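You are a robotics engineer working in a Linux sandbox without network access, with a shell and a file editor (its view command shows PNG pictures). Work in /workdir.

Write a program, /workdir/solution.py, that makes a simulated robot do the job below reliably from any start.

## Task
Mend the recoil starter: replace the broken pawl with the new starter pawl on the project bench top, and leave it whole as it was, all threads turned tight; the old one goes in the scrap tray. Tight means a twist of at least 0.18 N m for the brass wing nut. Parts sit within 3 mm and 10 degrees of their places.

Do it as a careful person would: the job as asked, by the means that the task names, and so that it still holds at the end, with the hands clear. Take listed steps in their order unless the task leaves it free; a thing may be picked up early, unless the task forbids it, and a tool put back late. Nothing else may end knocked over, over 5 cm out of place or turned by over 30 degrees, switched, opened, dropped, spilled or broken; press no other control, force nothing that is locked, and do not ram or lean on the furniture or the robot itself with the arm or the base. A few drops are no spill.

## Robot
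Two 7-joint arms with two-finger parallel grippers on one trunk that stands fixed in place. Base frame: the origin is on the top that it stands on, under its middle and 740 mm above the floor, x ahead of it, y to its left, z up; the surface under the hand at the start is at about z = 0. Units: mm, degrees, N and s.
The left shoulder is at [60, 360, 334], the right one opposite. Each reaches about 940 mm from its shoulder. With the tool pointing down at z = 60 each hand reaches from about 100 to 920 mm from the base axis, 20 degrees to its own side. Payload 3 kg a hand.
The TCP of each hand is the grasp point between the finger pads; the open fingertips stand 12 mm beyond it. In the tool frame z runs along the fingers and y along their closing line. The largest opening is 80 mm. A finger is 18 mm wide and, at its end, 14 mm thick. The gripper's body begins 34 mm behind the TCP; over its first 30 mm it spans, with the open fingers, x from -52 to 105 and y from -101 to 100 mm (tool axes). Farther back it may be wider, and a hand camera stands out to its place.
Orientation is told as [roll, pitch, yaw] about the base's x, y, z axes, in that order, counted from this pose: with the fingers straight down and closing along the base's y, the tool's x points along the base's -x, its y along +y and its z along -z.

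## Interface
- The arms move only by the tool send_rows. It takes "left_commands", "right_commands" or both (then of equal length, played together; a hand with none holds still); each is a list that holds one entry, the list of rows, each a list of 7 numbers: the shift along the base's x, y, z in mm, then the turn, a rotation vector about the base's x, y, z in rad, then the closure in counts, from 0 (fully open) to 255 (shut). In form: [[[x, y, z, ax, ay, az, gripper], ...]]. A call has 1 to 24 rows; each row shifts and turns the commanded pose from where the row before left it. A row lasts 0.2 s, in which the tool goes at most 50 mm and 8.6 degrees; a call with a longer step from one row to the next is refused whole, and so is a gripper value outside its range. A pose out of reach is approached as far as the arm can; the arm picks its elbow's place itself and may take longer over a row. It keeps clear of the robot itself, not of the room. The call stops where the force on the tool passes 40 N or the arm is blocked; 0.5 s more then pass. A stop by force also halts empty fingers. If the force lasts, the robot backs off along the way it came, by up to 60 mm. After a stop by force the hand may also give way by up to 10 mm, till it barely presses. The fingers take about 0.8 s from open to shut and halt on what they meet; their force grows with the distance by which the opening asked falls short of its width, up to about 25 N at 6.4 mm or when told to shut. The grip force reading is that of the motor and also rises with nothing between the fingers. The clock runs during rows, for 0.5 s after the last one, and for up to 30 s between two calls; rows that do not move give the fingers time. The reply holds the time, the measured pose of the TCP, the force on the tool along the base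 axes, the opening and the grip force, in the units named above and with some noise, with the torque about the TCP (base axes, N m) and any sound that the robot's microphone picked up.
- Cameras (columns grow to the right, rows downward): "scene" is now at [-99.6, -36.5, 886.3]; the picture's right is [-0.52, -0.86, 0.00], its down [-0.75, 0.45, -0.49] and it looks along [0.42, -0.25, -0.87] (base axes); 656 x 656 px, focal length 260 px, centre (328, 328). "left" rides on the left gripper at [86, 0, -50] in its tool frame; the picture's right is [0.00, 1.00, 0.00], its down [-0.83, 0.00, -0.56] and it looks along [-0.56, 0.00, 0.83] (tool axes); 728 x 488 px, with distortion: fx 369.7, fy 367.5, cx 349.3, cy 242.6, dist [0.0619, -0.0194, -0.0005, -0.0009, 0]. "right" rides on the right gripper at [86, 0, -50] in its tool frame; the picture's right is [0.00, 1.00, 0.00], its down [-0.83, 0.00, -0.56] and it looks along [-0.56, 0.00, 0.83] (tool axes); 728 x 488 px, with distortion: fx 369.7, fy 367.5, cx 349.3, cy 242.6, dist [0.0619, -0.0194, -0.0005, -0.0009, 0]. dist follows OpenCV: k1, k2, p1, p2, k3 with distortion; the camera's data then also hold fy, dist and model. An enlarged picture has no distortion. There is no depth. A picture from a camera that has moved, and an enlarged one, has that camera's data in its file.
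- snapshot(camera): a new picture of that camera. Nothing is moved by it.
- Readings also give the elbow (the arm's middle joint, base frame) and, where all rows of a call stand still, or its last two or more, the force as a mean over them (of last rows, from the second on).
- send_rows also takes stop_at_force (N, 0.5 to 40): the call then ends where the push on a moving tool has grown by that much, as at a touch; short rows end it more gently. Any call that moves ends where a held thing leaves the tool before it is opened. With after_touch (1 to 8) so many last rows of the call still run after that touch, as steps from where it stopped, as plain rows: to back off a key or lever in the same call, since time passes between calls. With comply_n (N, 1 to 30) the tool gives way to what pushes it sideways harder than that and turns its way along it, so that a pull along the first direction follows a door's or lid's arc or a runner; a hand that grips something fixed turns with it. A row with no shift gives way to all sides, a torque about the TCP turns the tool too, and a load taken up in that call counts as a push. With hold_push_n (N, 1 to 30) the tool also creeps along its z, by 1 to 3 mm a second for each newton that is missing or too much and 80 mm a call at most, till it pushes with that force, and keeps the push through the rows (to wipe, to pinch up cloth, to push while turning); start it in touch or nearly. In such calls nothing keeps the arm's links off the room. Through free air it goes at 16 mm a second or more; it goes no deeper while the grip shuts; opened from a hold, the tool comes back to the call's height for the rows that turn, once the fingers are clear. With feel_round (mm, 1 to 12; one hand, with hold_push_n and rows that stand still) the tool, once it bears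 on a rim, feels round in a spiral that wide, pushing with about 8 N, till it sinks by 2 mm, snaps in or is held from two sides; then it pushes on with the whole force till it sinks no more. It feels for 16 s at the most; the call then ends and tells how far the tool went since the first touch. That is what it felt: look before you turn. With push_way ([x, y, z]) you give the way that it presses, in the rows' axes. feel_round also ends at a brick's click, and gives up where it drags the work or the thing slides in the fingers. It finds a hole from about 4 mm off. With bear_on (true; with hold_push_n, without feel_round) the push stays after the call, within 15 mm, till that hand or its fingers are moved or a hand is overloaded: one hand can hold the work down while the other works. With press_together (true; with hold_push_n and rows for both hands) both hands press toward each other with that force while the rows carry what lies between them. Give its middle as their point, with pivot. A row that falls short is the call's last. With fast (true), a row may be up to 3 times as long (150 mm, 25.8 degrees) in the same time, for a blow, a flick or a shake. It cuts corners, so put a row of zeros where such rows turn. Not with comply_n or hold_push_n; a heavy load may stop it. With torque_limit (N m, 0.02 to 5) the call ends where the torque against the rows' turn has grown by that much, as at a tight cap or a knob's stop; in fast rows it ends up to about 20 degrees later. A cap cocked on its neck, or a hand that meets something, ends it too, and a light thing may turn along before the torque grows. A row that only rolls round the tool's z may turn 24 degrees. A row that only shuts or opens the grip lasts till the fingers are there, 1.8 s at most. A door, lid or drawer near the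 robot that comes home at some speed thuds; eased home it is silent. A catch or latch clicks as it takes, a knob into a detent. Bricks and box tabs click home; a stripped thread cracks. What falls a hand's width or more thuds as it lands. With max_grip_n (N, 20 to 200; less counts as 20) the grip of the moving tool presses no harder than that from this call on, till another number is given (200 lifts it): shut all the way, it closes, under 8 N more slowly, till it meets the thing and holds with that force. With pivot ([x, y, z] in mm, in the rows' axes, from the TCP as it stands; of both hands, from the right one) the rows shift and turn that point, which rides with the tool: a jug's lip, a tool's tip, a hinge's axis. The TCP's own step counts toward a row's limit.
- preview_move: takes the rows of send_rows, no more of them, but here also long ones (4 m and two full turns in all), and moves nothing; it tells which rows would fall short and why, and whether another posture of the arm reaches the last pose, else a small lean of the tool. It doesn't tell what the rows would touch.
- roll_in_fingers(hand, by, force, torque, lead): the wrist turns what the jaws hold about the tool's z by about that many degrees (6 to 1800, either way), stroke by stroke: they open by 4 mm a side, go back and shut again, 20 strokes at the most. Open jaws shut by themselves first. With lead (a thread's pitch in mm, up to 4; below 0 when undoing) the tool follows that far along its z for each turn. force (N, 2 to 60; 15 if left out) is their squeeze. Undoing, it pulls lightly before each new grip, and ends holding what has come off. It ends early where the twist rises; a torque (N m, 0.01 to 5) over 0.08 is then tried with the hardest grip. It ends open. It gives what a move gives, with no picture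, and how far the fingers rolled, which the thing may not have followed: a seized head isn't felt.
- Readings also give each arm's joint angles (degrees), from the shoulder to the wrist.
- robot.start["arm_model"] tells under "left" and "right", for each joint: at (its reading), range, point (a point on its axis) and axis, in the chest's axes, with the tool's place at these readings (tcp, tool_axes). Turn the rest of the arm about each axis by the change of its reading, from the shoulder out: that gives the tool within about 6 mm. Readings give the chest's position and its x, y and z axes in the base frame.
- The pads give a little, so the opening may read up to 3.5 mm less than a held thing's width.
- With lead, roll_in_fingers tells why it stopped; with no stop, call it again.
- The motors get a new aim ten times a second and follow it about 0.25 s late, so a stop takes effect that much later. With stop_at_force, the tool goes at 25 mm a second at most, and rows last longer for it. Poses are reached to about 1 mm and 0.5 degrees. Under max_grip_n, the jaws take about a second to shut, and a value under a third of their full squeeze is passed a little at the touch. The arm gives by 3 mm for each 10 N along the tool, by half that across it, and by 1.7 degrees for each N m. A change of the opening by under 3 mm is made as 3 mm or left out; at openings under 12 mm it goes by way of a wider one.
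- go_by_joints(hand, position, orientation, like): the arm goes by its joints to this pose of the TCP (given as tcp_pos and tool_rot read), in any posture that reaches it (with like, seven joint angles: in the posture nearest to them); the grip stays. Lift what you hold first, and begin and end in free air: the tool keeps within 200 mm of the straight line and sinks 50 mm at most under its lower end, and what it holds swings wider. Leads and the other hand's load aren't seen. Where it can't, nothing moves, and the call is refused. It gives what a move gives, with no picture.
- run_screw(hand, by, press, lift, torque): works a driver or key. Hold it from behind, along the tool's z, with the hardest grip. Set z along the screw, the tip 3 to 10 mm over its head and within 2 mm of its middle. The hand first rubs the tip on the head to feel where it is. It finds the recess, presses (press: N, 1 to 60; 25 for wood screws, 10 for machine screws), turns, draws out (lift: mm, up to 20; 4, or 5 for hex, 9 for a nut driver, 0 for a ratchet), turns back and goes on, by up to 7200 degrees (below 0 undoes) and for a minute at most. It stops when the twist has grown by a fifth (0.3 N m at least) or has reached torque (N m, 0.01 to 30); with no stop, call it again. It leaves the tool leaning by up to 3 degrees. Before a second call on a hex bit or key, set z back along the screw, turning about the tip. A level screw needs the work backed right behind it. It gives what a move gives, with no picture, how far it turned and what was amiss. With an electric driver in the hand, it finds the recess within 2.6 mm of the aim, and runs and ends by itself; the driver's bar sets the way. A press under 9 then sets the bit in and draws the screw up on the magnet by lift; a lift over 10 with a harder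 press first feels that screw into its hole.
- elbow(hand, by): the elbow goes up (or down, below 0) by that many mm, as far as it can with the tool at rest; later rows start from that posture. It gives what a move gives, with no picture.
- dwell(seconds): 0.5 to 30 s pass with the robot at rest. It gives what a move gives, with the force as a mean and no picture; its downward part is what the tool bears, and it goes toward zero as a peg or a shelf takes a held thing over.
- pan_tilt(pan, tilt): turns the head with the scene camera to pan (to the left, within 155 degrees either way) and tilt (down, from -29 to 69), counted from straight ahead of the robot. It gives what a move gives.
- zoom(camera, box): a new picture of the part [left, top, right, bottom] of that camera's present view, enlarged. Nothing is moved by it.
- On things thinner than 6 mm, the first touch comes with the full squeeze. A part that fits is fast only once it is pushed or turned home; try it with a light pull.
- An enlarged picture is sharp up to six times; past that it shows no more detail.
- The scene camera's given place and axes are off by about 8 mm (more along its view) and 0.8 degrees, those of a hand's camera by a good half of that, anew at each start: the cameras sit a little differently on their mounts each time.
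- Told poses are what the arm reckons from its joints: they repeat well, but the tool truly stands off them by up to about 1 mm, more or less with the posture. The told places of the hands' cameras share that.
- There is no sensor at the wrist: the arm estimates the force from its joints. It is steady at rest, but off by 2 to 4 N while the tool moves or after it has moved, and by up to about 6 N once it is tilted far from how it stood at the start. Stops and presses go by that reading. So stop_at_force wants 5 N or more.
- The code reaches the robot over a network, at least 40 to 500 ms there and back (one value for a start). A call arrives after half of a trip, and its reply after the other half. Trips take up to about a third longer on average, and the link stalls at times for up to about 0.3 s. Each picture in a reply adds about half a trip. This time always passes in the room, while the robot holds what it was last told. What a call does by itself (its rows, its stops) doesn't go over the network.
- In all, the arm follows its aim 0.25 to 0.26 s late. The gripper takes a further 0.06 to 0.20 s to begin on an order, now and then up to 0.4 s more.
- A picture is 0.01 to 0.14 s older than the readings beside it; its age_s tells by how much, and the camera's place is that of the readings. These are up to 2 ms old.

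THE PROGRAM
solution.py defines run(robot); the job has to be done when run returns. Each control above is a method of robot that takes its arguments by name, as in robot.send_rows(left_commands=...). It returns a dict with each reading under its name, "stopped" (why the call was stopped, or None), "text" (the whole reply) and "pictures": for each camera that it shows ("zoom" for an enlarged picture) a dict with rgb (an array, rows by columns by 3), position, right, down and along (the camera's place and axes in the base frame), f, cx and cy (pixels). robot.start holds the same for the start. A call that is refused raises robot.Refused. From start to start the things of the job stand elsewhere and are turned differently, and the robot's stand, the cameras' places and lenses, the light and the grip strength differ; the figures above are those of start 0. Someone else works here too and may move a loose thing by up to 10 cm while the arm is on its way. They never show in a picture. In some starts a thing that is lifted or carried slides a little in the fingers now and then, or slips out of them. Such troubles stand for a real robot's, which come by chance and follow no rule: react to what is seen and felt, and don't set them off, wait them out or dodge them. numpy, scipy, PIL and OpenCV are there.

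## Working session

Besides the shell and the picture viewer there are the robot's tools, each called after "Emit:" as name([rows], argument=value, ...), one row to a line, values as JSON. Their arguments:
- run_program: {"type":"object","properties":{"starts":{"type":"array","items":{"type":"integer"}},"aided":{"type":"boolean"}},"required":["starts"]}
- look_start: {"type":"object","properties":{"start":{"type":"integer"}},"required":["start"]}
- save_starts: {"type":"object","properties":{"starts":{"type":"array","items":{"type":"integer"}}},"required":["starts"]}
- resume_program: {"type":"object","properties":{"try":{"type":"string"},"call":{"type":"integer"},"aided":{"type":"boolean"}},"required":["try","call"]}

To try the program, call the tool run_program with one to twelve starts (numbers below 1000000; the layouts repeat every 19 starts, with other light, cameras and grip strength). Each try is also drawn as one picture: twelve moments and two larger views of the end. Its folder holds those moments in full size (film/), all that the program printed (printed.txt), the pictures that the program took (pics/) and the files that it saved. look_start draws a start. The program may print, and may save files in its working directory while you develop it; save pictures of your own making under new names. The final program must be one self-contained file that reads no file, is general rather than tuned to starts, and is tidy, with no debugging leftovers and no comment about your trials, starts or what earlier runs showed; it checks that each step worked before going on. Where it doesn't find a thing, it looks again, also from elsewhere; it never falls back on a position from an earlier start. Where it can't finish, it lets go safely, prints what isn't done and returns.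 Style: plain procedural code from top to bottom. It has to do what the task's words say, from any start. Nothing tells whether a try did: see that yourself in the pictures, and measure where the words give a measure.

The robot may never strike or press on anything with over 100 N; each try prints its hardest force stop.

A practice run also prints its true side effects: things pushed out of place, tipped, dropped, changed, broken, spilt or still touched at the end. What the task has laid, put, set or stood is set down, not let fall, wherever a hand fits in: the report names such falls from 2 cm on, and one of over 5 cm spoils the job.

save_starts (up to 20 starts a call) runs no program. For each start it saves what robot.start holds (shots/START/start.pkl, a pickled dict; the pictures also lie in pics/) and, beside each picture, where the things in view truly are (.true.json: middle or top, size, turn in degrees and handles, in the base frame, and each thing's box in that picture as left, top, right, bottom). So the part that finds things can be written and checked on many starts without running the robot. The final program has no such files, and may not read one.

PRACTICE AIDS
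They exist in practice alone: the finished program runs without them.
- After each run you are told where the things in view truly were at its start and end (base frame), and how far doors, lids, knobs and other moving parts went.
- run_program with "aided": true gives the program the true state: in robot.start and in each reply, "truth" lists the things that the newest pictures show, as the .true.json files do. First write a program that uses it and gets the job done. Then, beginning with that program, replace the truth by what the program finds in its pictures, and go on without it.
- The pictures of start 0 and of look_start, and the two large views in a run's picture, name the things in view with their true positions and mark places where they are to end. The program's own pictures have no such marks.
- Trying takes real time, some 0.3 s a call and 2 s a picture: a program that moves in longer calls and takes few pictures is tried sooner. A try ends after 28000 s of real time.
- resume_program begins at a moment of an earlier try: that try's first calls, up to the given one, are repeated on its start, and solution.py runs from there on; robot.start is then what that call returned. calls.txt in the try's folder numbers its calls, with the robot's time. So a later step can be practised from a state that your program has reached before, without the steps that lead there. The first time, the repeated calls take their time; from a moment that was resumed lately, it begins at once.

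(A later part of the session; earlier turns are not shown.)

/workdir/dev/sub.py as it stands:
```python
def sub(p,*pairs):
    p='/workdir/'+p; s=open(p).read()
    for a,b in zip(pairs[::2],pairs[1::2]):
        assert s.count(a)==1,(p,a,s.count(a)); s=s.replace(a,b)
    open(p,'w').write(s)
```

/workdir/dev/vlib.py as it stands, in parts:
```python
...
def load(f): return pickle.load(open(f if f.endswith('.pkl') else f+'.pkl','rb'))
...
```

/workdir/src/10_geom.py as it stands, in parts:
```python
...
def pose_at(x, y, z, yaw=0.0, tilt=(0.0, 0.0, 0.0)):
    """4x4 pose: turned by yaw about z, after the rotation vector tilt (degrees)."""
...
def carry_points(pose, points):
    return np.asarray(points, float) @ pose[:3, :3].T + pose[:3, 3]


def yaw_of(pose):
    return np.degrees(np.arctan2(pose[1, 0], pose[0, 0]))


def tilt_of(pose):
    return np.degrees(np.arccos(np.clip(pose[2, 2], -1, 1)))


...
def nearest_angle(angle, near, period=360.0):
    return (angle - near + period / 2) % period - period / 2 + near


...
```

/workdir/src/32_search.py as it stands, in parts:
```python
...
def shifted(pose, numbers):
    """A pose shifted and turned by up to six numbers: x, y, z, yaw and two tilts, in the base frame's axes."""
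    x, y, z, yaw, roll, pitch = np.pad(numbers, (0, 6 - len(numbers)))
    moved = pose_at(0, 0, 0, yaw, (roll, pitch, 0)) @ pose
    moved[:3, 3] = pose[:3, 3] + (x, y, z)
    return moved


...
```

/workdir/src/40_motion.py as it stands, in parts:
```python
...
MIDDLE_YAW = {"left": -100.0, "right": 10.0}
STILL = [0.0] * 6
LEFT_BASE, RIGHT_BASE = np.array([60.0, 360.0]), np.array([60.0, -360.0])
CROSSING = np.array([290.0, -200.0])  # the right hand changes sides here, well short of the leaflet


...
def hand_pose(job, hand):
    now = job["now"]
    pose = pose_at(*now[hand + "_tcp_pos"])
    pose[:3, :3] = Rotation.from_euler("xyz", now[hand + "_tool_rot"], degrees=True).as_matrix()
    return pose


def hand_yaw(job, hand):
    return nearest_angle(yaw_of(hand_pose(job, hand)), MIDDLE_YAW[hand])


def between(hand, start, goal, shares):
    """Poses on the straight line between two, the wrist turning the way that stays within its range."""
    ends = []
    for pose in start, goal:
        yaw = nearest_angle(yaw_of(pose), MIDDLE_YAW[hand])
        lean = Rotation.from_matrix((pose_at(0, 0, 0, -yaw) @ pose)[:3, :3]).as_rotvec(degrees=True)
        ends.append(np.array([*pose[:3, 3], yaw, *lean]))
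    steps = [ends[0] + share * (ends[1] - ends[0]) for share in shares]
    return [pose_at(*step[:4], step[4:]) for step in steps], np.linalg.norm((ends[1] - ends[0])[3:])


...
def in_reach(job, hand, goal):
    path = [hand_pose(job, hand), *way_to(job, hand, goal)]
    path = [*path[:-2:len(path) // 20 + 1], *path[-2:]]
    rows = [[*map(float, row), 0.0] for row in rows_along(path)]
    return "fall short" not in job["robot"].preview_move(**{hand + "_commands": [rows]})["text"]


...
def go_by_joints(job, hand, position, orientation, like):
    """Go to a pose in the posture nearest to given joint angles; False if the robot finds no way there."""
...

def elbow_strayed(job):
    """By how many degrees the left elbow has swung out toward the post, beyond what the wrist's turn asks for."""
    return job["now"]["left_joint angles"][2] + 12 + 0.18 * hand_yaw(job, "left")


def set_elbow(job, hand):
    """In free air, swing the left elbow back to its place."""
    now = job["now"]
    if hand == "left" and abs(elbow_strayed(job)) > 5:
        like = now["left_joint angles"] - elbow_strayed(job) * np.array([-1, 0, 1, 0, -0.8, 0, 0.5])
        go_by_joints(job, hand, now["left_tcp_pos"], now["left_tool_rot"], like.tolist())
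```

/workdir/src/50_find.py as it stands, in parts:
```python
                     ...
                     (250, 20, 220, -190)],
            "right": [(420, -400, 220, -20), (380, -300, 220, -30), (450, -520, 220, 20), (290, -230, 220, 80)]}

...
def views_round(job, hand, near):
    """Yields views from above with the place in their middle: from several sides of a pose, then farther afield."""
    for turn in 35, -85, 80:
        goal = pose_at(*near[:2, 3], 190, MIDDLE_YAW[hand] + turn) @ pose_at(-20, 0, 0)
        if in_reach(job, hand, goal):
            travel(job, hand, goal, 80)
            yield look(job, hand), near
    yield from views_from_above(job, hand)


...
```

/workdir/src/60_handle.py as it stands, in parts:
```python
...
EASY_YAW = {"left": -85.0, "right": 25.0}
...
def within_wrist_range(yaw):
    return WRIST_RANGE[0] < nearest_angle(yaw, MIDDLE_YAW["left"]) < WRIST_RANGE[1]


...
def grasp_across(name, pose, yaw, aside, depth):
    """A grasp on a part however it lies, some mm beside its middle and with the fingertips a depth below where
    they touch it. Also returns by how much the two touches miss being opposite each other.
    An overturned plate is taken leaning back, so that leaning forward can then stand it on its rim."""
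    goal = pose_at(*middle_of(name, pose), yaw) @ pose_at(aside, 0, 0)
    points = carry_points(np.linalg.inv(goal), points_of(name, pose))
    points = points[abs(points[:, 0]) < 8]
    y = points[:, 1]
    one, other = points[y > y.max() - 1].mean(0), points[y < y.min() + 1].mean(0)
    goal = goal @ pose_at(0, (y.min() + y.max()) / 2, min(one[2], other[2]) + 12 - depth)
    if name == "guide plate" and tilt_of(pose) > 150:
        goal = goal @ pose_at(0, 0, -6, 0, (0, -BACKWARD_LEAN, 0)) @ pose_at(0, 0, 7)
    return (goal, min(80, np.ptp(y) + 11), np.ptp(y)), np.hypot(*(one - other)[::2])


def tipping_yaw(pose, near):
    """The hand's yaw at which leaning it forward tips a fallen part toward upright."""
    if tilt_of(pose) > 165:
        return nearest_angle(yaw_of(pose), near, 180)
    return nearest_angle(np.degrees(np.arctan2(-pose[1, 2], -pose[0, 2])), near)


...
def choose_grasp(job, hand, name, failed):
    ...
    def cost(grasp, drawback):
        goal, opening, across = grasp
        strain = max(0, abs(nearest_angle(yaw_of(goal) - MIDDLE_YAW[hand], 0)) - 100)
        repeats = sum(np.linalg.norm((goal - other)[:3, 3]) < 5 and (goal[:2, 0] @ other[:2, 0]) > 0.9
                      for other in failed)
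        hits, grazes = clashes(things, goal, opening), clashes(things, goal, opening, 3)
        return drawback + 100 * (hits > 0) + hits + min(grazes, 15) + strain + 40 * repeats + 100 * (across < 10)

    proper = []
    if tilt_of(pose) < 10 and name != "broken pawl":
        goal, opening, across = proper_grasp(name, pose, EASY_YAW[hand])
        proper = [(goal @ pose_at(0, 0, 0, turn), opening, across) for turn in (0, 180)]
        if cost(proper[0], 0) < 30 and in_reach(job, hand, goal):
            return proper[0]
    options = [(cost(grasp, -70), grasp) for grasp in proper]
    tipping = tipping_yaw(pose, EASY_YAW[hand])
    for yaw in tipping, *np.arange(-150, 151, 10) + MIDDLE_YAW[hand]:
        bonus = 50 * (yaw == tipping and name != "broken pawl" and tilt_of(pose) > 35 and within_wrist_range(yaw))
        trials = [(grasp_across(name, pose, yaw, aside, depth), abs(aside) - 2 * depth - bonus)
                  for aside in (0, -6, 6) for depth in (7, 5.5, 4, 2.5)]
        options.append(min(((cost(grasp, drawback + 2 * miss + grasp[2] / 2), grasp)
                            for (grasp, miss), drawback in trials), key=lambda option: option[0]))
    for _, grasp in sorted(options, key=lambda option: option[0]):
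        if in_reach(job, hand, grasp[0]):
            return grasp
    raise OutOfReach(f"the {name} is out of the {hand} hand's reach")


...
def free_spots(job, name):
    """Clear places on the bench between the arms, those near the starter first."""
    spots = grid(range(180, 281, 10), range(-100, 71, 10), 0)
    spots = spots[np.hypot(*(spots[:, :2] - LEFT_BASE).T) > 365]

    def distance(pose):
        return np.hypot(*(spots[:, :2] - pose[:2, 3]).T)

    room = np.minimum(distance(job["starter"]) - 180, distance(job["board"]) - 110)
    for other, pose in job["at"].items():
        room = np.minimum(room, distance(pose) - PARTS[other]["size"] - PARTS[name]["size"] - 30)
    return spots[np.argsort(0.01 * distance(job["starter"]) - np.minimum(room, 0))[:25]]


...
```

```bash
cd /workdir && cat src/30_vision.py src/32_search.py; cat dev/dbg.py dev/chaos.py dev/mk.sh dev/mkres.sh dev/ch.sh dev/lg.sh dev/sub.py; ls runs | tail -20
```

```text
# ---------------------------------------------------------------- pictures

def make_view(picture, frame, screens=()):
    """A picture with its camera's pose in the base frame, and the solids that stand before the lens."""
    tone = np.log(picture["rgb"].astype(np.float32) + 30)
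    view = {"rgb": picture["rgb"], "frame": frame, "screens": list(screens),
            "lens": (picture["f"], picture.get("fy", picture["f"]), picture["cx"], picture["cy"]),
            "dist": picture.get("dist", np.zeros(5)), "tone": cv2.GaussianBlur(tone, (0, 0), 0.8)}
    view["field"], view["floor"] = edge_field(cv2.GaussianBlur(tone, (0, 0), 1.2))
    return view


def edge_field(tone, valid=None):
    """Edge direction per pixel as a doubled angle, of length near 1 on an edge and near 0 elsewhere."""
    gx = cv2.Sobel(tone, cv2.CV_32F, 1, 0, scale=0.125)
    gy = cv2.Sobel(tone, cv2.CV_32F, 0, 1, scale=0.125)
    xx, yy, xy = (gx * gx).sum(2), (gy * gy).sum(2), (gx * gy).sum(2)
    valid = np.ones(xx.shape, bool) if valid is None else valid
    floor = np.clip(3 * np.sqrt(np.median((xx + yy)[valid])), 0.015, 0.06)
    return np.dstack([xx - yy, 2 * xy]) * (valid / (xx + yy + floor ** 2)).astype(np.float32)[..., None], floor


def to_pixels(view, points):
    """Pixels of points that are given in the camera's frame; far outside for what the lens can't see."""
    x, y = (points[:, :2] / np.maximum(points[:, 2:], 1e-3)).T
    k1, k2, p1, p2, k3 = view["dist"]
    r2 = np.minimum(x * x + y * y, 2.5)
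    gain = 1 + r2 * (k1 + r2 * (k2 + r2 * k3))
    x, y = np.clip(x, -3, 3), np.clip(y, -3, 3)
    fx, fy, cx, cy = view["lens"]
    return np.c_[cx + fx * (x * gain + 2 * p1 * x * y + p2 * (r2 + 2 * x * x)),
                 cy + fy * (y * gain + 2 * p2 * x * y + p1 * (r2 + 2 * y * y))]


def sample(image, pixels):
    pixels = pixels.astype(np.float32)
    return cv2.remap(image, pixels[..., 0], pixels[..., 1], cv2.INTER_LINEAR, borderMode=cv2.BORDER_REPLICATE)


def in_picture(view, pixels, margin=3):
    """Which pixels lie in the picture, and not on a place that has been struck out."""
    height, width = view["rgb"].shape[:2]
    inside = ((pixels >= margin) & (pixels < [width - margin, height - margin])).all(-1)
    if "struck" in view:
        columns, rows = np.moveaxis(np.where(inside[..., None], pixels, 0).astype(int), -1, 0)
        inside &= view["struck"][rows, columns] == 0
    return inside


def outline_in(view, shape, pose):
    """Visible edge points of a shape at a pose in the camera's frame, their pixels and normals,
    and the share of the shape's outline that the picture holds."""
    back = np.linalg.inv(pose)
    whole = len(edges_seen(shape, back[:3, 3])[0]) if view["screens"] else 0
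    points, ways = edges_seen(shape, back[:3, 3], placed(view["screens"], back))
    pixels = to_pixels(view, carry_points(pose, points))
    along = to_pixels(view, carry_points(pose, points + 0.1 * ways)) - pixels
    normals = np.c_[-along[:, 1], along[:, 0]] / (np.linalg.norm(along, axis=1)[:, None] + 1e-9)
    inside = in_picture(view, pixels)
    return points[inside], pixels[inside], normals[inside], inside.sum() / max(whole, len(points), 1)


def agreement(view, shape, pose):
    """How well the picture's edges bear out a shape at a pose in the base frame: 0 not at all, 1 wholly.
    Edges of every direction have to be there, so that a mere pair of lines passes for nothing."""
    _, pixels, normals, share = outline_in(view, shape, np.linalg.inv(view["frame"]) @ pose)
    if len(pixels) < 10:
        return 0.0
    doubled = np.c_[normals[:, 0] ** 2 - normals[:, 1] ** 2, 2 * normals[:, 0] * normals[:, 1]]
    slack = 0.15 * view["lens"][0] / np.linalg.norm(view["frame"][:3, 3] - pose[:3, 3])
    across = pixels[:, None] + normals[:, None] * np.array([-slack, 0, slack])[:, None]
    support = (sample(view["field"], across) * doubled[:, None]).sum(2).max(1)
    by_direction = 1 + doubled @ ring(1, 0)["points"][:, :2].T
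    weakest = (support @ by_direction / by_direction.sum(0)).min()
    return float(min(support.mean(), weakest + 0.08) * min(1, share / 0.6))


def nearest_edges(view, pixels, normals, reach):
    """For each pixel, the distance along its normal to the likeliest edge within reach, and a weight."""
    steps = np.arange(-reach - 1, reach + 1.01, 0.5)
    across = pixels[:, None] + normals[:, None] * steps[:, None]
    beside = 1.2 * np.c_[normals[:, 1], -normals[:, 0]][:, None]
    profile = sum(sample(view["tone"], across + k * beside) for k in (-1, 0, 1)) / 3
    slope = np.linalg.norm(profile[:, 2:] - profile[:, :-2], axis=2)
    before, middle, after, steps = slope[:, :-2], slope[:, 1:-1], slope[:, 2:], steps[2:-2]
    strength = middle / (middle + 2 * view["floor"]) * ((middle >= before) & (middle > after))
    best = (strength * np.exp(-(steps / reach) ** 2)).argmax(1)
    before, middle, after, strength = (a[np.arange(len(best)), best] for a in (before, middle, after, strength))
    fine = np.clip(0.25 * (before - after) / np.minimum(before - 2 * middle + after, -1e-9), -0.25, 0.25)
    return steps[best] + fine, np.where(middle > 0.7 * view["floor"], strength, 0)


def fit_edges(terms, guess, spread, reaches, start=None):
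    """Fit numbers so that shapes lie on the edges in pictures.

    terms(numbers) lists (view, shape, pose in that camera's frame); spread is how far
    each number may plausibly lie from its guess; reaches are the search widths in mm."""
    guess, spread = np.array(guess, float), np.array(spread, float)
    numbers = np.array(guess if start is None else start, float)
    for reach in reaches:
        marks = []
        for view, shape, pose in terms(numbers):
            points, pixels, normals, _ = outline_in(view, shape, pose)
            if len(points) < 5:
                marks.append(None)
                continue
            per_mm = view["lens"][0] / np.median(carry_points(pose, points)[:, 2])
            width = max(2.0, np.round(reach * per_mm))
            offset, weight = nearest_edges(view, pixels, normals, width)
            marks.append((points, pixels + offset[:, None] * normals, normals, weight, width, per_mm))
        if not any(marks):
            break

        def misses(values):
            return np.concatenate([((to_pixels(view, carry_points(pose, mark[0])) - mark[1]) * mark[2]).sum(1)
                                   for (view, _, pose), mark in zip(terms(values), marks) if mark])

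        weight, width, per_mm = (np.concatenate([np.broadcast_to(mark[k], len(mark[0])) for mark in marks if mark])
                                 for k in (3, 4, 5))
        miss = misses(numbers)
        slopes = np.stack([misses(numbers + step) - miss for step in np.eye(len(guess)) * 1e-3], 1) * 1e3
        change = np.zeros(len(guess))
        for _ in range(6):
            trust = weight / (1 + ((miss + slopes @ change) / (0.35 * width)) ** 2) ** 2
            trust /= (0.5 + 0.4 * per_mm) ** 2
            change = np.linalg.solve(slopes.T @ (trust[:, None] * slopes) + np.diag(spread ** -2.0),
                                     -slopes.T @ (trust * miss) - (numbers - guess) / spread ** 2)
        numbers += change
    return numbers
LOOSELY = (3, 3, 2, 8, 6, 6), (2.5, 1.5, 1.5, 1, 0.6, 0.6)


def shifted(pose, numbers):
    """A pose shifted and turned by up to six numbers: x, y, z, yaw and two tilts, in the base frame's axes."""
    x, y, z, yaw, roll, pitch = np.pad(numbers, (0, 6 - len(numbers)))
    moved = pose_at(0, 0, 0, yaw, (roll, pitch, 0)) @ pose
    moved[:3, 3] = pose[:3, 3] + (x, y, z)
    return moved


def refine(views, shape, pose, spread=(5, 5, 0.5, 8), reaches=(2.5, 1.5, 1.0, 0.6, 0.6)):
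    """How well a shape fits the views near a given pose, and the pose at which it fits best."""
    backs = [np.linalg.inv(view["frame"]) for view in views]

    def terms(numbers):
        return [(view, shape, back @ shifted(pose, numbers)) for view, back in zip(views, backs)]

    pose = shifted(pose, fit_edges(terms, np.zeros(len(spread)), spread, reaches))
    return np.mean([agreement(view, shape, pose) for view in views]), pose


def climb(views, shape, pose):
    """Like refine, for a part that may lean: it goes on for as long as the fit gets better."""
    best = refine(views, shape, pose, *LOOSELY)
    for _ in range(4):
        further = refine(views, shape, best[1], *LOOSELY)
        if further[0] < best[0] + 0.01:
            break
        best = further
    return best


def ranked(matches):
    return sorted(matches, key=lambda match: -match[0])


def candidates(view, shape, pose, radius, turn):
    """Slide a shape over the level it lies on, by up to radius and turned by up to turn either way.
    Returns the best match of each patch as (score, pose), the best first."""
    eye, back, middle = view["frame"][:3, 3], np.linalg.inv(view["frame"]), pose[:3, 3]
    points = carry_points(pose, joined(shape)["points"])
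    level, size = np.median(points[:, 2]), np.hypot(*(points - middle)[:, :2].T).max()
    grain = max(1.0, size / 70)
    patches = int(np.ceil(radius / max(0.15 * (eye[2] - level), 15)))
    side, pad = int(2 * radius / patches / grain) + 1, int((1.1 * size + 15) / grain)
    cells = (np.arange(patches * side + 2 * pad) - pad - patches * side // 2) * grain
    xs, ys = np.meshgrid(middle[0] + cells, middle[1] + cells)
    pixels = to_pixels(view, carry_points(back, np.c_[xs.ravel(), ys.ravel(), np.full(xs.size, level)]))
    pixels = pixels.reshape(*xs.shape, 2)
    valid = in_picture(view, pixels)
    if not valid.any():
        return []
    blur = max(0.3, 0.4 * grain * view["lens"][0] / np.linalg.norm(eye - middle))
    tone = sample(cv2.GaussianBlur(view["tone"], (0, 0), blur), pixels)
    field, _ = edge_field(cv2.GaussianBlur(tone, (0, 0), 0.7), valid)
    steps = int(np.radians(turn) * size / (2 * grain) + 0.5)
    found = []
    for row, column in np.ndindex(patches, patches):
        shift = cells[np.array([column, row]) * side + pad + side // 2]
        patch = field[row * side:(row + 1) * side + 2 * pad, column * side:(column + 1) * side + 2 * pad]
        if np.linalg.norm(shift) > radius + side * grain / 2 or not patch[pad:-pad, pad:-pad].any():
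            continue
        best = (0.0, pose)
        for yaw in np.arange(-steps, steps + 1) * turn / max(steps, 1):
            trial = shifted(pose, [*shift, 0, yaw])
            points, ways = edges_seen(shape, carry_points(np.linalg.inv(trial), eye))
            rays = [carry_points(trial, ends) - eye for ends in (points, points + 0.1 * ways)]
            here, next_ = ((eye + ray * (level - eye[2]) / ray[:, 2:] - trial[:3, 3])[:, :2] for ray in rays)
            across = 2 * np.arctan2(*(next_ - here).T[::-1]) + np.pi
            cell = np.clip(np.round(here / grain).astype(int) + pad, 0, 2 * pad)
            stencil = np.zeros((2 * pad + 1, 2 * pad + 1, 2), np.float32)
            np.add.at(stencil, (cell[:, 1], cell[:, 0]), np.c_[np.cos(across), np.sin(across)] / len(cell))
            _, score, _, peak = cv2.minMaxLoc(cv2.matchTemplate(patch, stencil, cv2.TM_CCORR))
            if score > best[0]:
                best = (score, shifted(trial, (np.array(peak) - side // 2) * grain))
        found.append(best)
    return ranked(found)


def best_of(matches, otherwise):
    return max(matches, key=lambda match: match[0], default=(0.0, otherwise))


def locate(view, shape, pose, radius, turn, spread=(5, 5, 0.5, 8)):
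    """The agreement and the pose of a shape's best match within a radius and a turn of a pose."""
    trials = candidates(view, shape, pose, radius, turn)[:3]
    return best_of([refine([view], shape, trial, spread) for _, trial in trials], pose)


def along_sight(view, pose, height):
    """A pose slid along the line of sight to another height."""
    ray = pose[:3, 3] - view["frame"][:3, 3]
    return shifted(pose, ray * (height - pose[2, 3]) / ray[2])


def locate_in_depth(view, shape, pose, radius, turn):
    """Like locate, for a thing on the bench and a camera whose height is only roughly known."""
    trials = [trial for height in range(-18, 19, 3)
              for trial in candidates(view, shape, along_sight(view, pose, height), radius, turn)[:1]]
    return best_of([refine([view], shape, trial, (5, 5, 3, 5)) for _, trial in ranked(trials)[:4]], pose)
# ---- development helpers
import pickle, functools
np.set_printoptions(precision=2, suppress=True, linewidth=200)
N = [0, 0, 0]
LOG = open('log.txt', 'w')
def log(*a): print('  ' * N[2] + ' '.join(map(str, a)), file=LOG, flush=True)
def pp(p):
    return '(%.1f %.1f %.1f|%.1f t%.1f)' % (*p[:3, 3], yaw_of(p), np.degrees(np.arccos(np.clip(p[2, 2], -1, 1))))
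def fmt(a):
    if isinstance(a, np.ndarray) and a.shape == (4, 4): return pp(a)
    if isinstance(a, dict): return 'v%s' % a['n'] if 'n' in a else ''
    if isinstance(a, (list, tuple)):
        if a and isinstance(a[0], dict) and 'points' in a[0]: return next((k for k, v in globals().items() if v is a and k.isupper()), 'shape')
        return '[' + ' '.join(fmt(x) for x in a[:6]) + ']'
    if isinstance(a, float): return '%.2f' % a
    if callable(a): return ''
    return str(a)
_look = look
def look(job, hand, at=None, half=0.0):
    v = _look(job, hand, at, half)
    N[0] += 1; v['n'] = N[0]
    cv2.imwrite('v%03d.png' % N[0], v['rgb'][:, :, ::-1])
    pickle.dump(dict(hand=v['hand'], side=hand, mount=job['mount'][hand], lens=v['lens'], dist=v['dist'], width=job['now'][hand + '_width'], truth=job['now'].get('truth'),
                     job={k: job[k] for k in ('starter', 'on', 'at', 'held')}), open('v%03d.pkl' % N[0], 'wb'))
    log('look v%d' % N[0], hand, pp(v['hand']))
    return v
SEEN = {}
_send = send
def send(job, hand, rows, width=None, **o):
    s = _send(job, hand, rows, width, **o); r = job['now']
    extra = [l for l in r['text'].split('\n') if l.strip() and not any(l.startswith(k) for k in ('left_', 'right_', 'clock', 'chest', 'head pan', 'stops so far', 'left joints', 'right joints', 'hardest press'))]
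    log('send#%d' % N[1], hand[0], len(rows), 't', r['clock'], r[hand + '_tcp_pos'], r[hand + '_tool_rot'], 'F', r[hand + '_contact_force'], 'Tz', r[hand + '_torque'][2], 'w', r[hand + '_width'], 'q3', r[hand + '_joint angles'][2], 'el', r[hand + '_elbow'], ('!! ' + ' / '.join(extra)[:200]) if extra else '')
    for t in r.get('truth') or []:
        if 'tilt' not in t or 'centre' not in t or 'yaw' not in t: continue
        key = t['name']; val = (t['centre'], t['yaw'], t['tilt'])
        old = SEEN.setdefault(key, [])
        if not any(np.abs(np.subtract(o[0], val[0])).max() < 2.5 and abs(nearest_angle(o[1] - val[1], 0)) < 3 and abs(o[2] - val[2]) < 3 for o in old[-(2 if key == 'starter pawl' else 1):]):
            old.append(val); log('      TRUTH', key, *val)
    return s
def traced(f, quiet=False):
    @functools.wraps(f)
    def g(*a, **k):
        args = ' '.join(x for x in map(fmt, a) if x)
        if not quiet: log('>', f.__name__, args)
        N[2] += 1
        try: r = f(*a, **k)
        finally: N[2] -= 1
        extra = ''
        if f.__name__ == 'see_held' and r: extra = pp(a[0]['held'][a[1]][1])
        if f.__name__ == 'see_starter': extra = pp(a[0]['starter'])
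        if f.__name__ == 'see_nut': extra = pp(a[0]['on']['wing nut'])
        if f.__name__ == 'see_part' and r: extra = pp(a[0]['at'][a[2]])
        if f.__name__ == 'seek': extra = pp(a[0]['at'][a[2]])
        if quiet or r is not None or extra: log('<', f.__name__, args if quiet else '', '=', fmt(r), extra)
        return r
    return g
for n in 'survey_starter calibrate_on_starter see_starter see_part seek see_held close_on let_go pick_up set_down lift_off take_off put_on see_nut grip_nut release_nut wind_till_tight survey_tray calibrate_on_tray hover_over_tray set_elbow unscrew_nut screw_nut_down stand_up go_by_joints set_aside lower_onto held_properly set_right stand_back slide_starter_clear'.split():
    if n in globals(): globals()[n] = traced(globals()[n])
for n in 'locate locate_in_depth calibrate lower in_reach match_held choose_grasp'.split(): globals()[n] = traced(globals()[n], True)
_refine = refine
def refine(views, shape, pose, *a):
    r = _refine(views, shape, pose, *a)
    if not {sys._getframe(1).f_back.f_code.co_name, sys._getframe(1).f_code.co_name} & {'locate', 'locate_in_depth', 'match_part', 'match_held', 'hints_in', 'match_both', 'ranked', 'climb'}: log('  refine', fmt(views), fmt(shape), pp(pose), '->', '%.2f' % r[0], pp(r[1]))
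    return r
import sys
def stage(f):
    @functools.wraps(f)
    def g(job):
        pickle.dump({k: v for k, v in job.items() if k not in ('robot', 'now', 'lens')}, open('state_%s.pkl' % f.__name__, 'wb'))
        log('=====', f.__name__, 'after call', N[1]); return f(job)
    return g
for n in 'find_the_things open_the_starter swap_the_pawl close_the_starter scrap_the_broken_pawl'.split(): globals()[n] = stage(globals()[n])
class Counting:
    def __init__(self, robot): self._r = robot
    def __getattr__(self, k):
        a = getattr(self._r, k)
        if k in ('start', 'Refused'): return a
        def g(**kw):
            N[1] += 1
            return a(**kw)
        return g
_run = run
def run(robot):
    log(list(robot.start)); _run(Counting(robot))
_match_part = match_part
def match_part(job, view, name, near):
    r = _match_part(job, view, name, near)
    log('< match_part', fmt(view), name, pp(near), '=', fmt(list(r[0])))
    return r

_match_both = match_both
def match_both(job, name, sightings):
    r = _match_both(job, name, sightings)
    log('< match_both', [fmt(v) for v, _ in sightings], name, '=', fmt(list(r)))
    return r
# ---- development: let parts fall on purpose, to practise the recovery
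import random, zlib
CH = dict(rng=None, count={}, p=0.55, salt=1, only=None, r=(8, 170), most=1)
_send2 = send
def send(job, hand, rows, width=None, **o):
    if CH['rng'] is None: CH['rng'] = random.Random(zlib.crc32(job['robot'].start['pictures']['scene']['rgb'].tobytes()) + CH['salt'])
    names = []; f = sys._getframe()
    while f: names.append(f.f_code.co_name); f = f.f_back
    if job['held'][hand] and holding(job, hand) and width in (None, 0) and 'travel' in names and len(rows) > 6:
        name = job['held'][hand][0]
        key = (name, 'put_on' in names, 'scrap_the_broken_pawl' in names)
        r = np.hypot(*(hand_pose(job, hand)[:2, 3] + np.cumsum(np.array(rows)[:, :2], 0) - job['starter'][:2, 3]).T)
        r0 = CH['rng'].uniform(*CH['r'])
        ks = [k for k in range(min(len(rows), 22) - 1) if (r[k] - r0) * (r[k + 1] - r0) <= 0]
        if ks and CH['count'].get(key, 0) < CH['most'] and (not CH['only'] or name in CH['only']):
            CH['count'][key] = CH['count'].get(key, 0) + 1
            if CH['rng'].random() < CH['p']:
                k = ks[0]
                log('CHAOS', key, 'r %.0f' % r0)
                c = 255 * (1 - min(80, job['now'][hand + '_width'] + 9) / 80)
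                job['now'] = job['robot'].send_rows(**{hand + '_commands': [[[*map(float, row), 255.0 if i < k else float(c)] for i, row in enumerate(rows[:k + 2])]]})
                _send2(job, hand, [STILL] * 2, min(80, job['now'][hand + '_width']))
                _send2(job, hand, [STILL], 0)
                return 'the held thing left the tool'
    return _send2(job, hand, rows, width, **o)
#!/bin/bash
cd /workdir; : > solution.py
for f in src/*.py "$@"; do cat $f >> solution.py; printf '\n\n' >> solution.py; done
python -m py_compile solution.py
#!/bin/bash
# mkres.sh RUN STEP [extra files]: build that goes on from a step of an earlier try
cd /workdir
python - "$1" "$2" <<'P'
import sys,base64
run,step=sys.argv[1:3]
b=base64.b64encode(open(f'runs/{run}/state_{step}.pkl','rb').read()).decode()
open('dev/_res.py','w').write(f'''
import base64
def run(robot):
    robot = Counting(robot)
    job = pickle.loads(base64.b64decode("{b}"))
    job.update(robot=robot, now=robot.dwell(seconds=0.5), lens={{h: make_view(robot.snapshot(camera=h)["pictures"][h], MOUNT) for h in ("left", "right")}})
    steps = [find_the_things, open_the_starter, swap_the_pawl, close_the_starter, scrap_the_broken_pawl]
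    try:
        if 'TEST' in globals(): return TEST(job)
        for step in steps[[s.__name__ for s in steps].index("{step}"):]: step(job)
    except Unfinished as e: print('Stopped', e)
''')
P
grep "===== $2" runs/$1/log.txt
dev/mk.sh dev/dbg.py "${@:3}" dev/_res.py
#!/bin/bash
for f in /workdir/runs/$1_start*/log.txt; do echo "$(basename $(dirname $f)): $(grep -h CHAOS $f | sed -E "s/ *CHAOS //; s/[(),']//g; s/False/F/g; s/True/T/g" | tr '\n' ';')"; done
#!/bin/bash
# lg.sh run from-pattern [lines] : compact log
awk "/$2/{f=1} f" /workdir/runs/$1/log.txt | sed -E 's/^ +//; s/ Tz [-0-9.]+//; s/ q3 [-0-9.]+ el \[[^]]*\]//; s/ t [0-9.]+ \[/ [/; s/\.0([],|) ])/\1/g; s/, / /g' | grep -v -E "^look|^< locate v[0-9]+ (RIM|HOUSING)|^refine \[v[0-9]+\] shape|^> see_starter|^> see_held|^> see_part|^> held_prop" | cut -c1-${4:-170} | head -${3:-60}
def sub(p,*pairs):
    p='/workdir/'+p; s=open(p).read()
    for a,b in zip(pairs[::2],pairs[1::2]):
        assert s.count(a)==1,(p,a,s.count(a)); s=s.replace(a,b)
    open(p,'w').write(s)
028_start13
029_start1
029_start11
029_start2
029_start3
029_start5
029_start7
029_start8
029_start9
030_start9
031_start9
032_start9
033_start0
033_start1
033_start10
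033_start12
033_start14
033_start16
033_start3
033_start6
```

```bash
cd /workdir && cat dev/stray.py; for r in 033_start3 033_start6 033_start16; do echo == $r; awk '/===== scrap/{f=1} f' runs/$r/log.txt | grep -E "send#[0-9]+ r" | sed -E 's/^ +//; s/F \[[^]]*\]//; s/Tz [-0-9.]+//' | cut -c1-170 | awk 'NR%3==0' | head -24; done
```

```text
import re,sys,numpy as np
for f in sys.argv[1:]:
    out=[];last=None
    for l in open(f):
        m=re.search(r'send#(\d+) l \d+ t [\d.]+ \[(.*?)\] \[(.*?)\].* q3 ([-\d.]+)',l)
        if not m: continue
        p=eval(m[2]);r=eval(m[3]);yaw=(r[2]+100+180)%360-180-100
        s=float(m[4])+12+.18*yaw
        if abs(s)>14 and (last is None or abs(s-last)>4): out.append('#%s(%.0f %.0f %.0f|%.0f,%.0f)%.0f'%(m[1],*p,yaw,r[1],s)); last=s
    print(f,' '.join(out[:25]))
== 033_start3
send#564 r 7 t 1162.1 [282.1, 10.7, 38.4] [0.1, 0.0, 0.0]   w 23.4 q3 141.7 el [51.1, -151.1, 584.9] 
send#567 r 1 t 1169.9 [281.3, 10.3, 13.8] [0.1, 0.1, -0.1]   w 10.9 q3 145.2 el [48.9, -130.0, 565.9] 
send#571 r 27 t 1181.5 [501.2, -454.0, 85.4] [0.1, 0.0, -0.1]   w 10.9 q3 37.6 el [191.9, -457.1, 617.0] 
send#575 r 3 t 1188.2 [515.9, -455.2, 18.4] [0.1, 0.0, -0.1]   w 10.9 q3 24.9 el [244.9, -488.9, 570.9] !! stopped in row 3 (right hand): the force on the tool changed by
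send#578 r 3 t 1192.2 [515.9, -455.3, 53.2] [0.1, 0.0, -0.1]   w 35.9 q3 31.0 el [221.1, -477.9, 593.2] 
send#591 r 5 t 1256.0 [513.6, -441.6, 290.2] [0.1, 0.2, -75.0]   w 80.0 q3 57.9 el [98.9, -259.8, 643.0] 
== 033_start6
send#519 r 21 t 1119.0 [210.3, -12.1, 190.3] [0.1, 0.0, -75.0]   w 79.9 q3 75.0 el [-147.1, -268.9, 570.1] 
send#526 r 19 t 1137.6 [213.3, -30.9, 12.9] [-0.1, 0.0, 69.9]   w 34.8 q3 143.2 el [7.0, -151.1, 579.0] 
send#529 r 14 t 1144.1 [213.1, -31.3, 25.2] [-0.1, 0.0, 69.9]   w 22.9 q3 140.0 el [8.1, -163.0, 588.9] 
send#534 r 12 t 1156.6 [493.6, -468.0, 17.1] [0.0, 0.1, 0.1]   w 22.9 q3 26.8 el [232.0, -501.1, 573.1] !! stopped in row 12 (right hand): the force on the tool changed b
send#537 r 1 t 1160.5 [493.8, -468.1, 17.0] [0.0, 0.1, 0.1]   w 35.9 q3 26.8 el [232.0, -501.1, 573.1] 
== 033_start16
send#540 r 6 t 1065.1 [220.8, -50.3, 37.3] [-0.2, -0.2, -0.1]   w 22.0 q3 142.7 el [36.1, -183.9, 608.1] 
send#543 r 19 t 1073.3 [221.1, -50.2, 13.2] [0.0, 0.3, -0.1]   w 22.0 q3 141.1 el [7.9, -152.1, 581.0] 
send#546 r 15 t 1078.9 [220.9, -50.5, 26.1] [0.0, 0.3, -0.1]   w 10.8 q3 137.8 el [9.0, -165.7, 592.0] 
send#550 r 1 t 1084.3 [289.9, -199.9, 88.2] [0.1, 0.1, 0.2]   w 36.0 q3 73.3 el [38.2, -266.0, 646.1] 
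send#557 r 20 t 1098.4 [288.6, -179.5, 189.6] [0.1, 0.1, -74.5]   w 80.0 q3 72.9 el [-190.2, -169.1, 423.0] 
send#565 r 19 t 1116.6 [276.9, -165.4, 13.2] [-0.1, 0.1, 0.1]   w 21.4 q3 113.6 el [-161.9, -126.7, 389.1] 
send#568 r 15 t 1122.2 [277.0, -165.9, 27.2] [0.0, 0.1, 0.1]   w 9.6 q3 110.6 el [-167.0, -133.2, 392.9] 
send#571 r 17 t 1126.8 [313.8, -226.1, 100.5] [0.0, 0.1, 0.1]   w 9.6 q3 98.0 el [-152.0, -118.0, 277.9] !! right hand out of reach, approached as far as the arm can: row
send#574 r 3 t 1129.5 [313.8, -226.1, 100.5] [0.0, 0.1, 0.1]   w 9.6 q3 98.0 el [-152.0, -118.0, 277.9] !! right hand out of reach, approached as far as the arm can: row 
send#581 r 67 t 1145.9 [314.3, -226.0, 33.2] [0.0, 0.1, 0.1]   w 9.6 q3 112.0 el [-150.1, -115.2, 283.2] !! stopped in row 6 (right hand): the force on the tool changed b
send#584 r 1 t 1149.4 [314.3, -226.1, 33.2] [0.0, 0.1, 0.1]   w 23.6 q3 112.0 el [-149.1, -114.1, 283.9] 
```

```bash
cd /workdir && python - <<'P'
import json,glob
for s in range(19):
    f=glob.glob(f'shots/{s}/pics/*scene.true.json')
    if not f: continue
    d=json.load(open(f[0]))
    d=d if isinstance(d,list) else d.get('things',d)
    for t in d:
        if 'leaflet' in t['name'] or 'manual' in t['name'] or 'sheet' in t['name']:
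            print(s,{k:t[k] for k in t if k in('name','centre','size','yaw','top')})
print([t['name'] for t in d])
P
```

```text
0 {'name': 'leaflet', 'centre': [663.0, -190.0, 133.0], 'size': [420.0, 193.0, 265.0], 'yaw': -57.0}
1 {'name': 'leaflet', 'centre': [663.0, -147.0, 133.0], 'size': [420.0, 193.0, 265.0], 'yaw': -43.0}
2 {'name': 'leaflet', 'centre': [636.0, -113.0, 133.0], 'size': [420.0, 193.0, 265.0], 'yaw': -45.0}
3 {'name': 'leaflet', 'centre': [694.0, -171.0, 133.0], 'size': [420.0, 193.0, 265.0], 'yaw': -40.0}
4 {'name': 'leaflet', 'centre': [677.0, -175.0, 133.0], 'size': [420.0, 193.0, 265.0], 'yaw': -42.0}
5 {'name': 'leaflet', 'centre': [720.0, -208.0, 133.0], 'size': [420.0, 193.0, 265.0], 'yaw': -43.0}
6 {'name': 'leaflet', 'centre': [613.0, -133.0, 133.0], 'size': [420.0, 193.0, 265.0], 'yaw': -50.0}
7 {'name': 'leaflet', 'centre': [705.0, -197.0, 133.0], 'size': [420.0, 193.0, 265.0], 'yaw': -46.0}
8 {'name': 'leaflet', 'centre': [636.0, -121.0, 133.0], 'size': [420.0, 193.0, 265.0], 'yaw': -42.0}
9 {'name': 'leaflet', 'centre': [602.0, -121.0, 133.0], 'size': [420.0, 193.0, 265.0], 'yaw': -52.0}
10 {'name': 'leaflet', 'centre': [652.0, -148.0, 133.0], 'size': [420.0, 193.0, 265.0], 'yaw': -37.0}
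11 {'name': 'leaflet', 'centre': [636.0, -113.0, 133.0], 'size': [420.0, 193.0, 265.0], 'yaw': -45.0}
12 {'name': 'leaflet', 'centre': [654.0, -137.0, 133.0], 'size': [420.0, 193.0, 265.0], 'yaw': -38.0}
13 {'name': 'leaflet', 'centre': [646.0, -165.0, 133.0], 'size': [420.0, 193.0, 265.0], 'yaw': -54.0}
14 {'name': 'leaflet', 'centre': [641.0, -154.0, 133.0], 'size': [420.0, 193.0, 265.0], 'yaw': -31.0}
15 {'name': 'leaflet', 'centre': [648.0, -140.0, 133.0], 'size': [420.0, 193.0, 265.0], 'yaw': -35.0}
16 {'name': 'leaflet', 'centre': [683.0, -167.0, 133.0], 'size': [420.0, 193.0, 265.0], 'yaw': -49.0}
17 {'name': 'leaflet', 'centre': [638.0, -114.0, 133.0], 'size': [420.0, 193.0, 265.0], 'yaw': -52.0}
18 {'name': 'leaflet', 'centre': [668.0, -167.0, 133.0], 'size': [420.0, 193.0, 265.0], 'yaw': -56.0}
['recoil starter', 'guide plate', 'scrap tray inside', 'leaflet', 'scrap tray']
```

```bash
cd /workdir && cp -r src /tmp/src_033b && python - <<'P'
exec(open('dev/sub.py').read())
sub('src/40_motion.py',
'''LEFT_BASE, RIGHT_BASE = np.array([60.0, 360.0]), np.array([60.0, -360.0])
CROSSING = np.array([290.0, -200.0])  # the right hand changes sides here, well short of the leaflet
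''',
'''SHOULDER = {"left": np.array([60.0, 360.0]), "right": np.array([60.0, -360.0])}
FOLDED = 310.0  # with its wrist nearer to its shoulder than this, an arm folds up
CROSSING = np.array([325.0, -175.0])  # the right hand changes sides here, well short of the leaflet
''',
'''def between(hand, start, goal, shares):''',
'''def wrist_from_shoulder(hand, pose):
    return carry_points(pose, [0, 0, 250])[:2] - SHOULDER[hand]


def between(hand, start, goal, shares):''',
'''    return "fall short" not in job["robot"].preview_move(**{hand + "_commands": [rows]})["text"]
''',
'''    return (np.hypot(*wrist_from_shoulder(hand, goal)) > FOLDED
            and "fall short" not in job["robot"].preview_move(**{hand + "_commands": [rows]})["text"])
''',
'''def elbow_strayed(job):
    """By how many degrees the left elbow has swung out toward the post, beyond what the wrist's turn asks for."""
    return job["now"]["left_joint angles"][2] + 12 + 0.18 * hand_yaw(job, "left")


def set_elbow(job, hand):
    """In free air, swing the left elbow back to its place."""
    now = job["now"]
    if hand == "left" and abs(elbow_strayed(job)) > 5:
        like = now["left_joint angles"] - elbow_strayed(job) * np.array([-1, 0, 1, 0, -0.8, 0, 0.5])
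        go_by_joints(job, hand, now["left_tcp_pos"], now["left_tool_rot"], like.tolist())
''',
'''def easy_posture(job, hand):
    """Rough joint angles for a hand's present pose, the left elbow swung out only as far as the wrist's turn asks."""
    x, y = wrist_from_shoulder(hand, hand_pose(job, hand))
    heading, yaw = np.degrees(np.arctan2(y, x)), hand_yaw(job, hand)
    side, swing = (-1, -12 - 0.18 * yaw) if hand == "left" else (1, 0)
    return [side * heading - swing, 10, swing, 140, -0.8 * swing, 50, side * (heading - yaw) - swing / 2]


def elbow_strayed(job):
    """By how many degrees the left elbow has swung too far out, toward the post."""
    return job["now"]["left_joint angles"][2] - easy_posture(job, "left")[2]


def set_elbow(job, hand):
    """In free air, swing an elbow back to its place."""
    if hand == "right" or abs(elbow_strayed(job)) > 5:
        like = [float(angle) for angle in easy_posture(job, hand)]
        go_by_joints(job, hand, job["now"][hand + "_tcp_pos"], job["now"][hand + "_tool_rot"], like)
''')
sub('src/50_find.py',
'(290, -230, 220, 80)]}','(330, -150, 220, 60)]}',
'''        goal = pose_at(*near[:2, 3], 190, MIDDLE_YAW[hand] + turn) @ pose_at(-20, 0, 0)
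''',
'''        goal = pose_at(*near[:2, 3], 190, MIDDLE_YAW[hand] + turn) @ pose_at(-20, 0, 0)
        away = wrist_from_shoulder(hand, goal)
        goal = shifted(goal, away * max(0, (FOLDED + 30) / np.hypot(*away) - 1))
''')
sub('src/60_handle.py',
'''    points = points[abs(points[:, 0]) < 8]
    y = points[:, 1]
''','''    floor, points = points[:, 2].min(), points[abs(points[:, 0]) < 8]
    y = points[:, 1]
''',
'''min(one[2], other[2]) + 12 - depth)''','''max(min(one[2], other[2]) - depth, floor + 1.8) + 12)''',
'''        strain = max(0, abs(nearest_angle(yaw_of(goal) - MIDDLE_YAW[hand], 0)) - 100)
''','''        strain = (max(0, abs(nearest_angle(yaw_of(goal) - MIDDLE_YAW[hand], 0)) - 100)
                  + max(0, FOLDED + 60 - np.hypot(*wrist_from_shoulder(hand, goal))) / 2)
        tips = (name != "broken pawl" and tilt_of(pose) > 35 and within_wrist_range(yaw_of(goal))
                and abs(tipping_yaw(np.linalg.inv(goal) @ pose, 0)) < 4)
''',
'''        return drawback + 100 * (hits > 0) + hits + min(grazes, 15) + strain + 40 * repeats + 100 * (across < 10)
''','''        return (drawback + 100 * (hits > 0) + hits + min(grazes, 15) + strain + 40 * repeats + 100 * (across < 10)
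                - 50 * tips)
''',
'''    tipping = tipping_yaw(pose, EASY_YAW[hand])
    for yaw in tipping, *np.arange(-150, 151, 10) + MIDDLE_YAW[hand]:
        bonus = 50 * (yaw == tipping and name != "broken pawl" and tilt_of(pose) > 35 and within_wrist_range(yaw))
        trials = [(grasp_across(name, pose, yaw, aside, depth), abs(aside) - 2 * depth - bonus)
''','''    for yaw in tipping_yaw(pose, EASY_YAW[hand]), *np.arange(-150, 151, 10) + MIDDLE_YAW[hand]:
        trials = [(grasp_across(name, pose, yaw, aside, depth), abs(aside) - 2 * depth)
''',
'LEFT_BASE','SHOULDER["left"]')
sub('src/70_nut.py','RIGHT_BASE','SHOULDER["right"]')
P
grep -n "BASE" src/*.py dev/dbg.py dev/chaos.py; awk 'length>120' src/*.py; dev/mk.sh dev/dbg.py dev/chaos.py; cat dev/vlib.py | head -40; grep -n "CHAOS" -A12 runs/033_start0/log.txt | grep -E "CHAOS|TRUTH" | cut -c1-150
```

```text
import glob, pickle, os
src=''.join(open(f).read()+'\n\n' for f in sorted(glob.glob('/workdir/src/*.py')))
exec(compile(src,'solution','exec'))
np.set_printoptions(precision=2,suppress=True,linewidth=200)
def load(f): return pickle.load(open(f if f.endswith('.pkl') else f+'.pkl','rb'))
def told(pic):
    F=np.eye(4); F[:3,:3]=np.stack([pic['right'],pic['down'],pic['along']],1); F[:3,3]=pic['position']; return F
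def draw(view, shape, pose, im=None, col=(0,255,0), k=1):
    im = view['rgb'].copy() if im is None else im
    _,px,_,_=outline_in(view,shape,np.linalg.inv(view['frame'])@pose)
    for u,v in px: cv2.circle(im,(int(round(u*16)),int(round(v*16))),12,col,-1,cv2.LINE_AA,4)
    return im
def save(name, ims, cols=2, w=None):
    ims=list(ims)
    if w: ims=[cv2.resize(i,(w,int(i.shape[0]*w/i.shape[1])),interpolation=cv2.INTER_AREA) for i in ims]
    H=max(i.shape[0] for i in ims); W=max(i.shape[1] for i in ims)
    ims=[np.pad(i,((0,H-i.shape[0]),(0,W-i.shape[1]),(0,0))) for i in ims]
    while len(ims)%cols: ims.append(ims[0]*0)
    cv2.imwrite(name,np.vstack([np.hstack(ims[i:i+cols]) for i in range(0,len(ims),cols)])[:,:,::-1])
def view_of(run, n, mount=None, screens=True):
    d = load(f'runs/{run}/v{n:03d}')
    rgb = cv2.imread(f'runs/{run}/v{n:03d}.png')[:, :, ::-1].copy()
    m = d['mount'] if mount is None else mount
    fx, fy, cx, cy = d['lens']
    v = make_view(dict(rgb=rgb, f=fx, fy=fy, cx=cx, cy=cy, dist=d['dist']), d['hand'] @ m, placed(fingers_at(d['width']), np.linalg.inv(m)) if screens else [])
    v.update(hand=d['hand'], truth=d['truth'], width=d['width'], n=n, mount=m)
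    return v
def pp(p):
    return '(%.2f %.2f %.2f | %.1f tilt %.1f)' % (*p[:3, 3], yaw_of(p), np.degrees(np.arccos(np.clip(p[2, 2], -1, 1))))
def fit_ring(V, P, R, z, scr=(), reach=(1.0,.6,.4,.3), xy=False):
    sh=[ring(R,0,max(.4,R/25))]
    def terms(y):
        o=[]
        for v,p in zip(V,P):
            C=np.linalg.inv(v['frame'])@p
            o.append((dict(v,screens=v['screens']+placed(scr,C)),sh,C@pose_at(y[2],y[3],y[1])@np.diag([y[0]/R,y[0]/R,1,1])))
        return o
    return fit_edges(terms,[R,z,0,0],[1,1]+[1 if xy else 1e-3]*2,reach)
def tri(obs):
    A=np.zeros((3,3)); b=np.zeros(3); rays=[]
352:      CHAOS ('wing nut', False, False) r 87
354-            TRUTH brass wing nut [233.0, -134.0, 9.0] 53.0 90
484:      CHAOS ('guide plate', False, False) r 121
486-            TRUTH guide plate [325.0, -118.0, 6.0] -76.0 180
590:      CHAOS ('broken pawl', False, False) r 166
687:    CHAOS ('new pawl', True, False) r 129
```

```bash
cd /workdir && python - <<'P'
exec(open('dev/sub.py').read())
sub('src/40_motion.py',
'''    return (np.hypot(*wrist_from_shoulder(hand, goal)) > FOLDED
            and "fall short" not in job["robot"].preview_move(**{hand + "_commands": [rows]})["text"])
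''','''    return "fall short" not in job["robot"].preview_move(**{hand + "_commands": [rows]})["text"]
''',
'FOLDED = 310.0  # with its wrist nearer to its shoulder than this, an arm folds up','ELBOW_ROOM = 340.0  # with its wrist much nearer to its shoulder than this, an arm folds up')
sub('src/50_find.py','(FOLDED + 30)','ELBOW_ROOM')
sub('src/60_handle.py','FOLDED + 60','ELBOW_ROOM + 30')
P
dev/mk.sh dev/dbg.py dev/chaos.py
```

```text
(no output)
```

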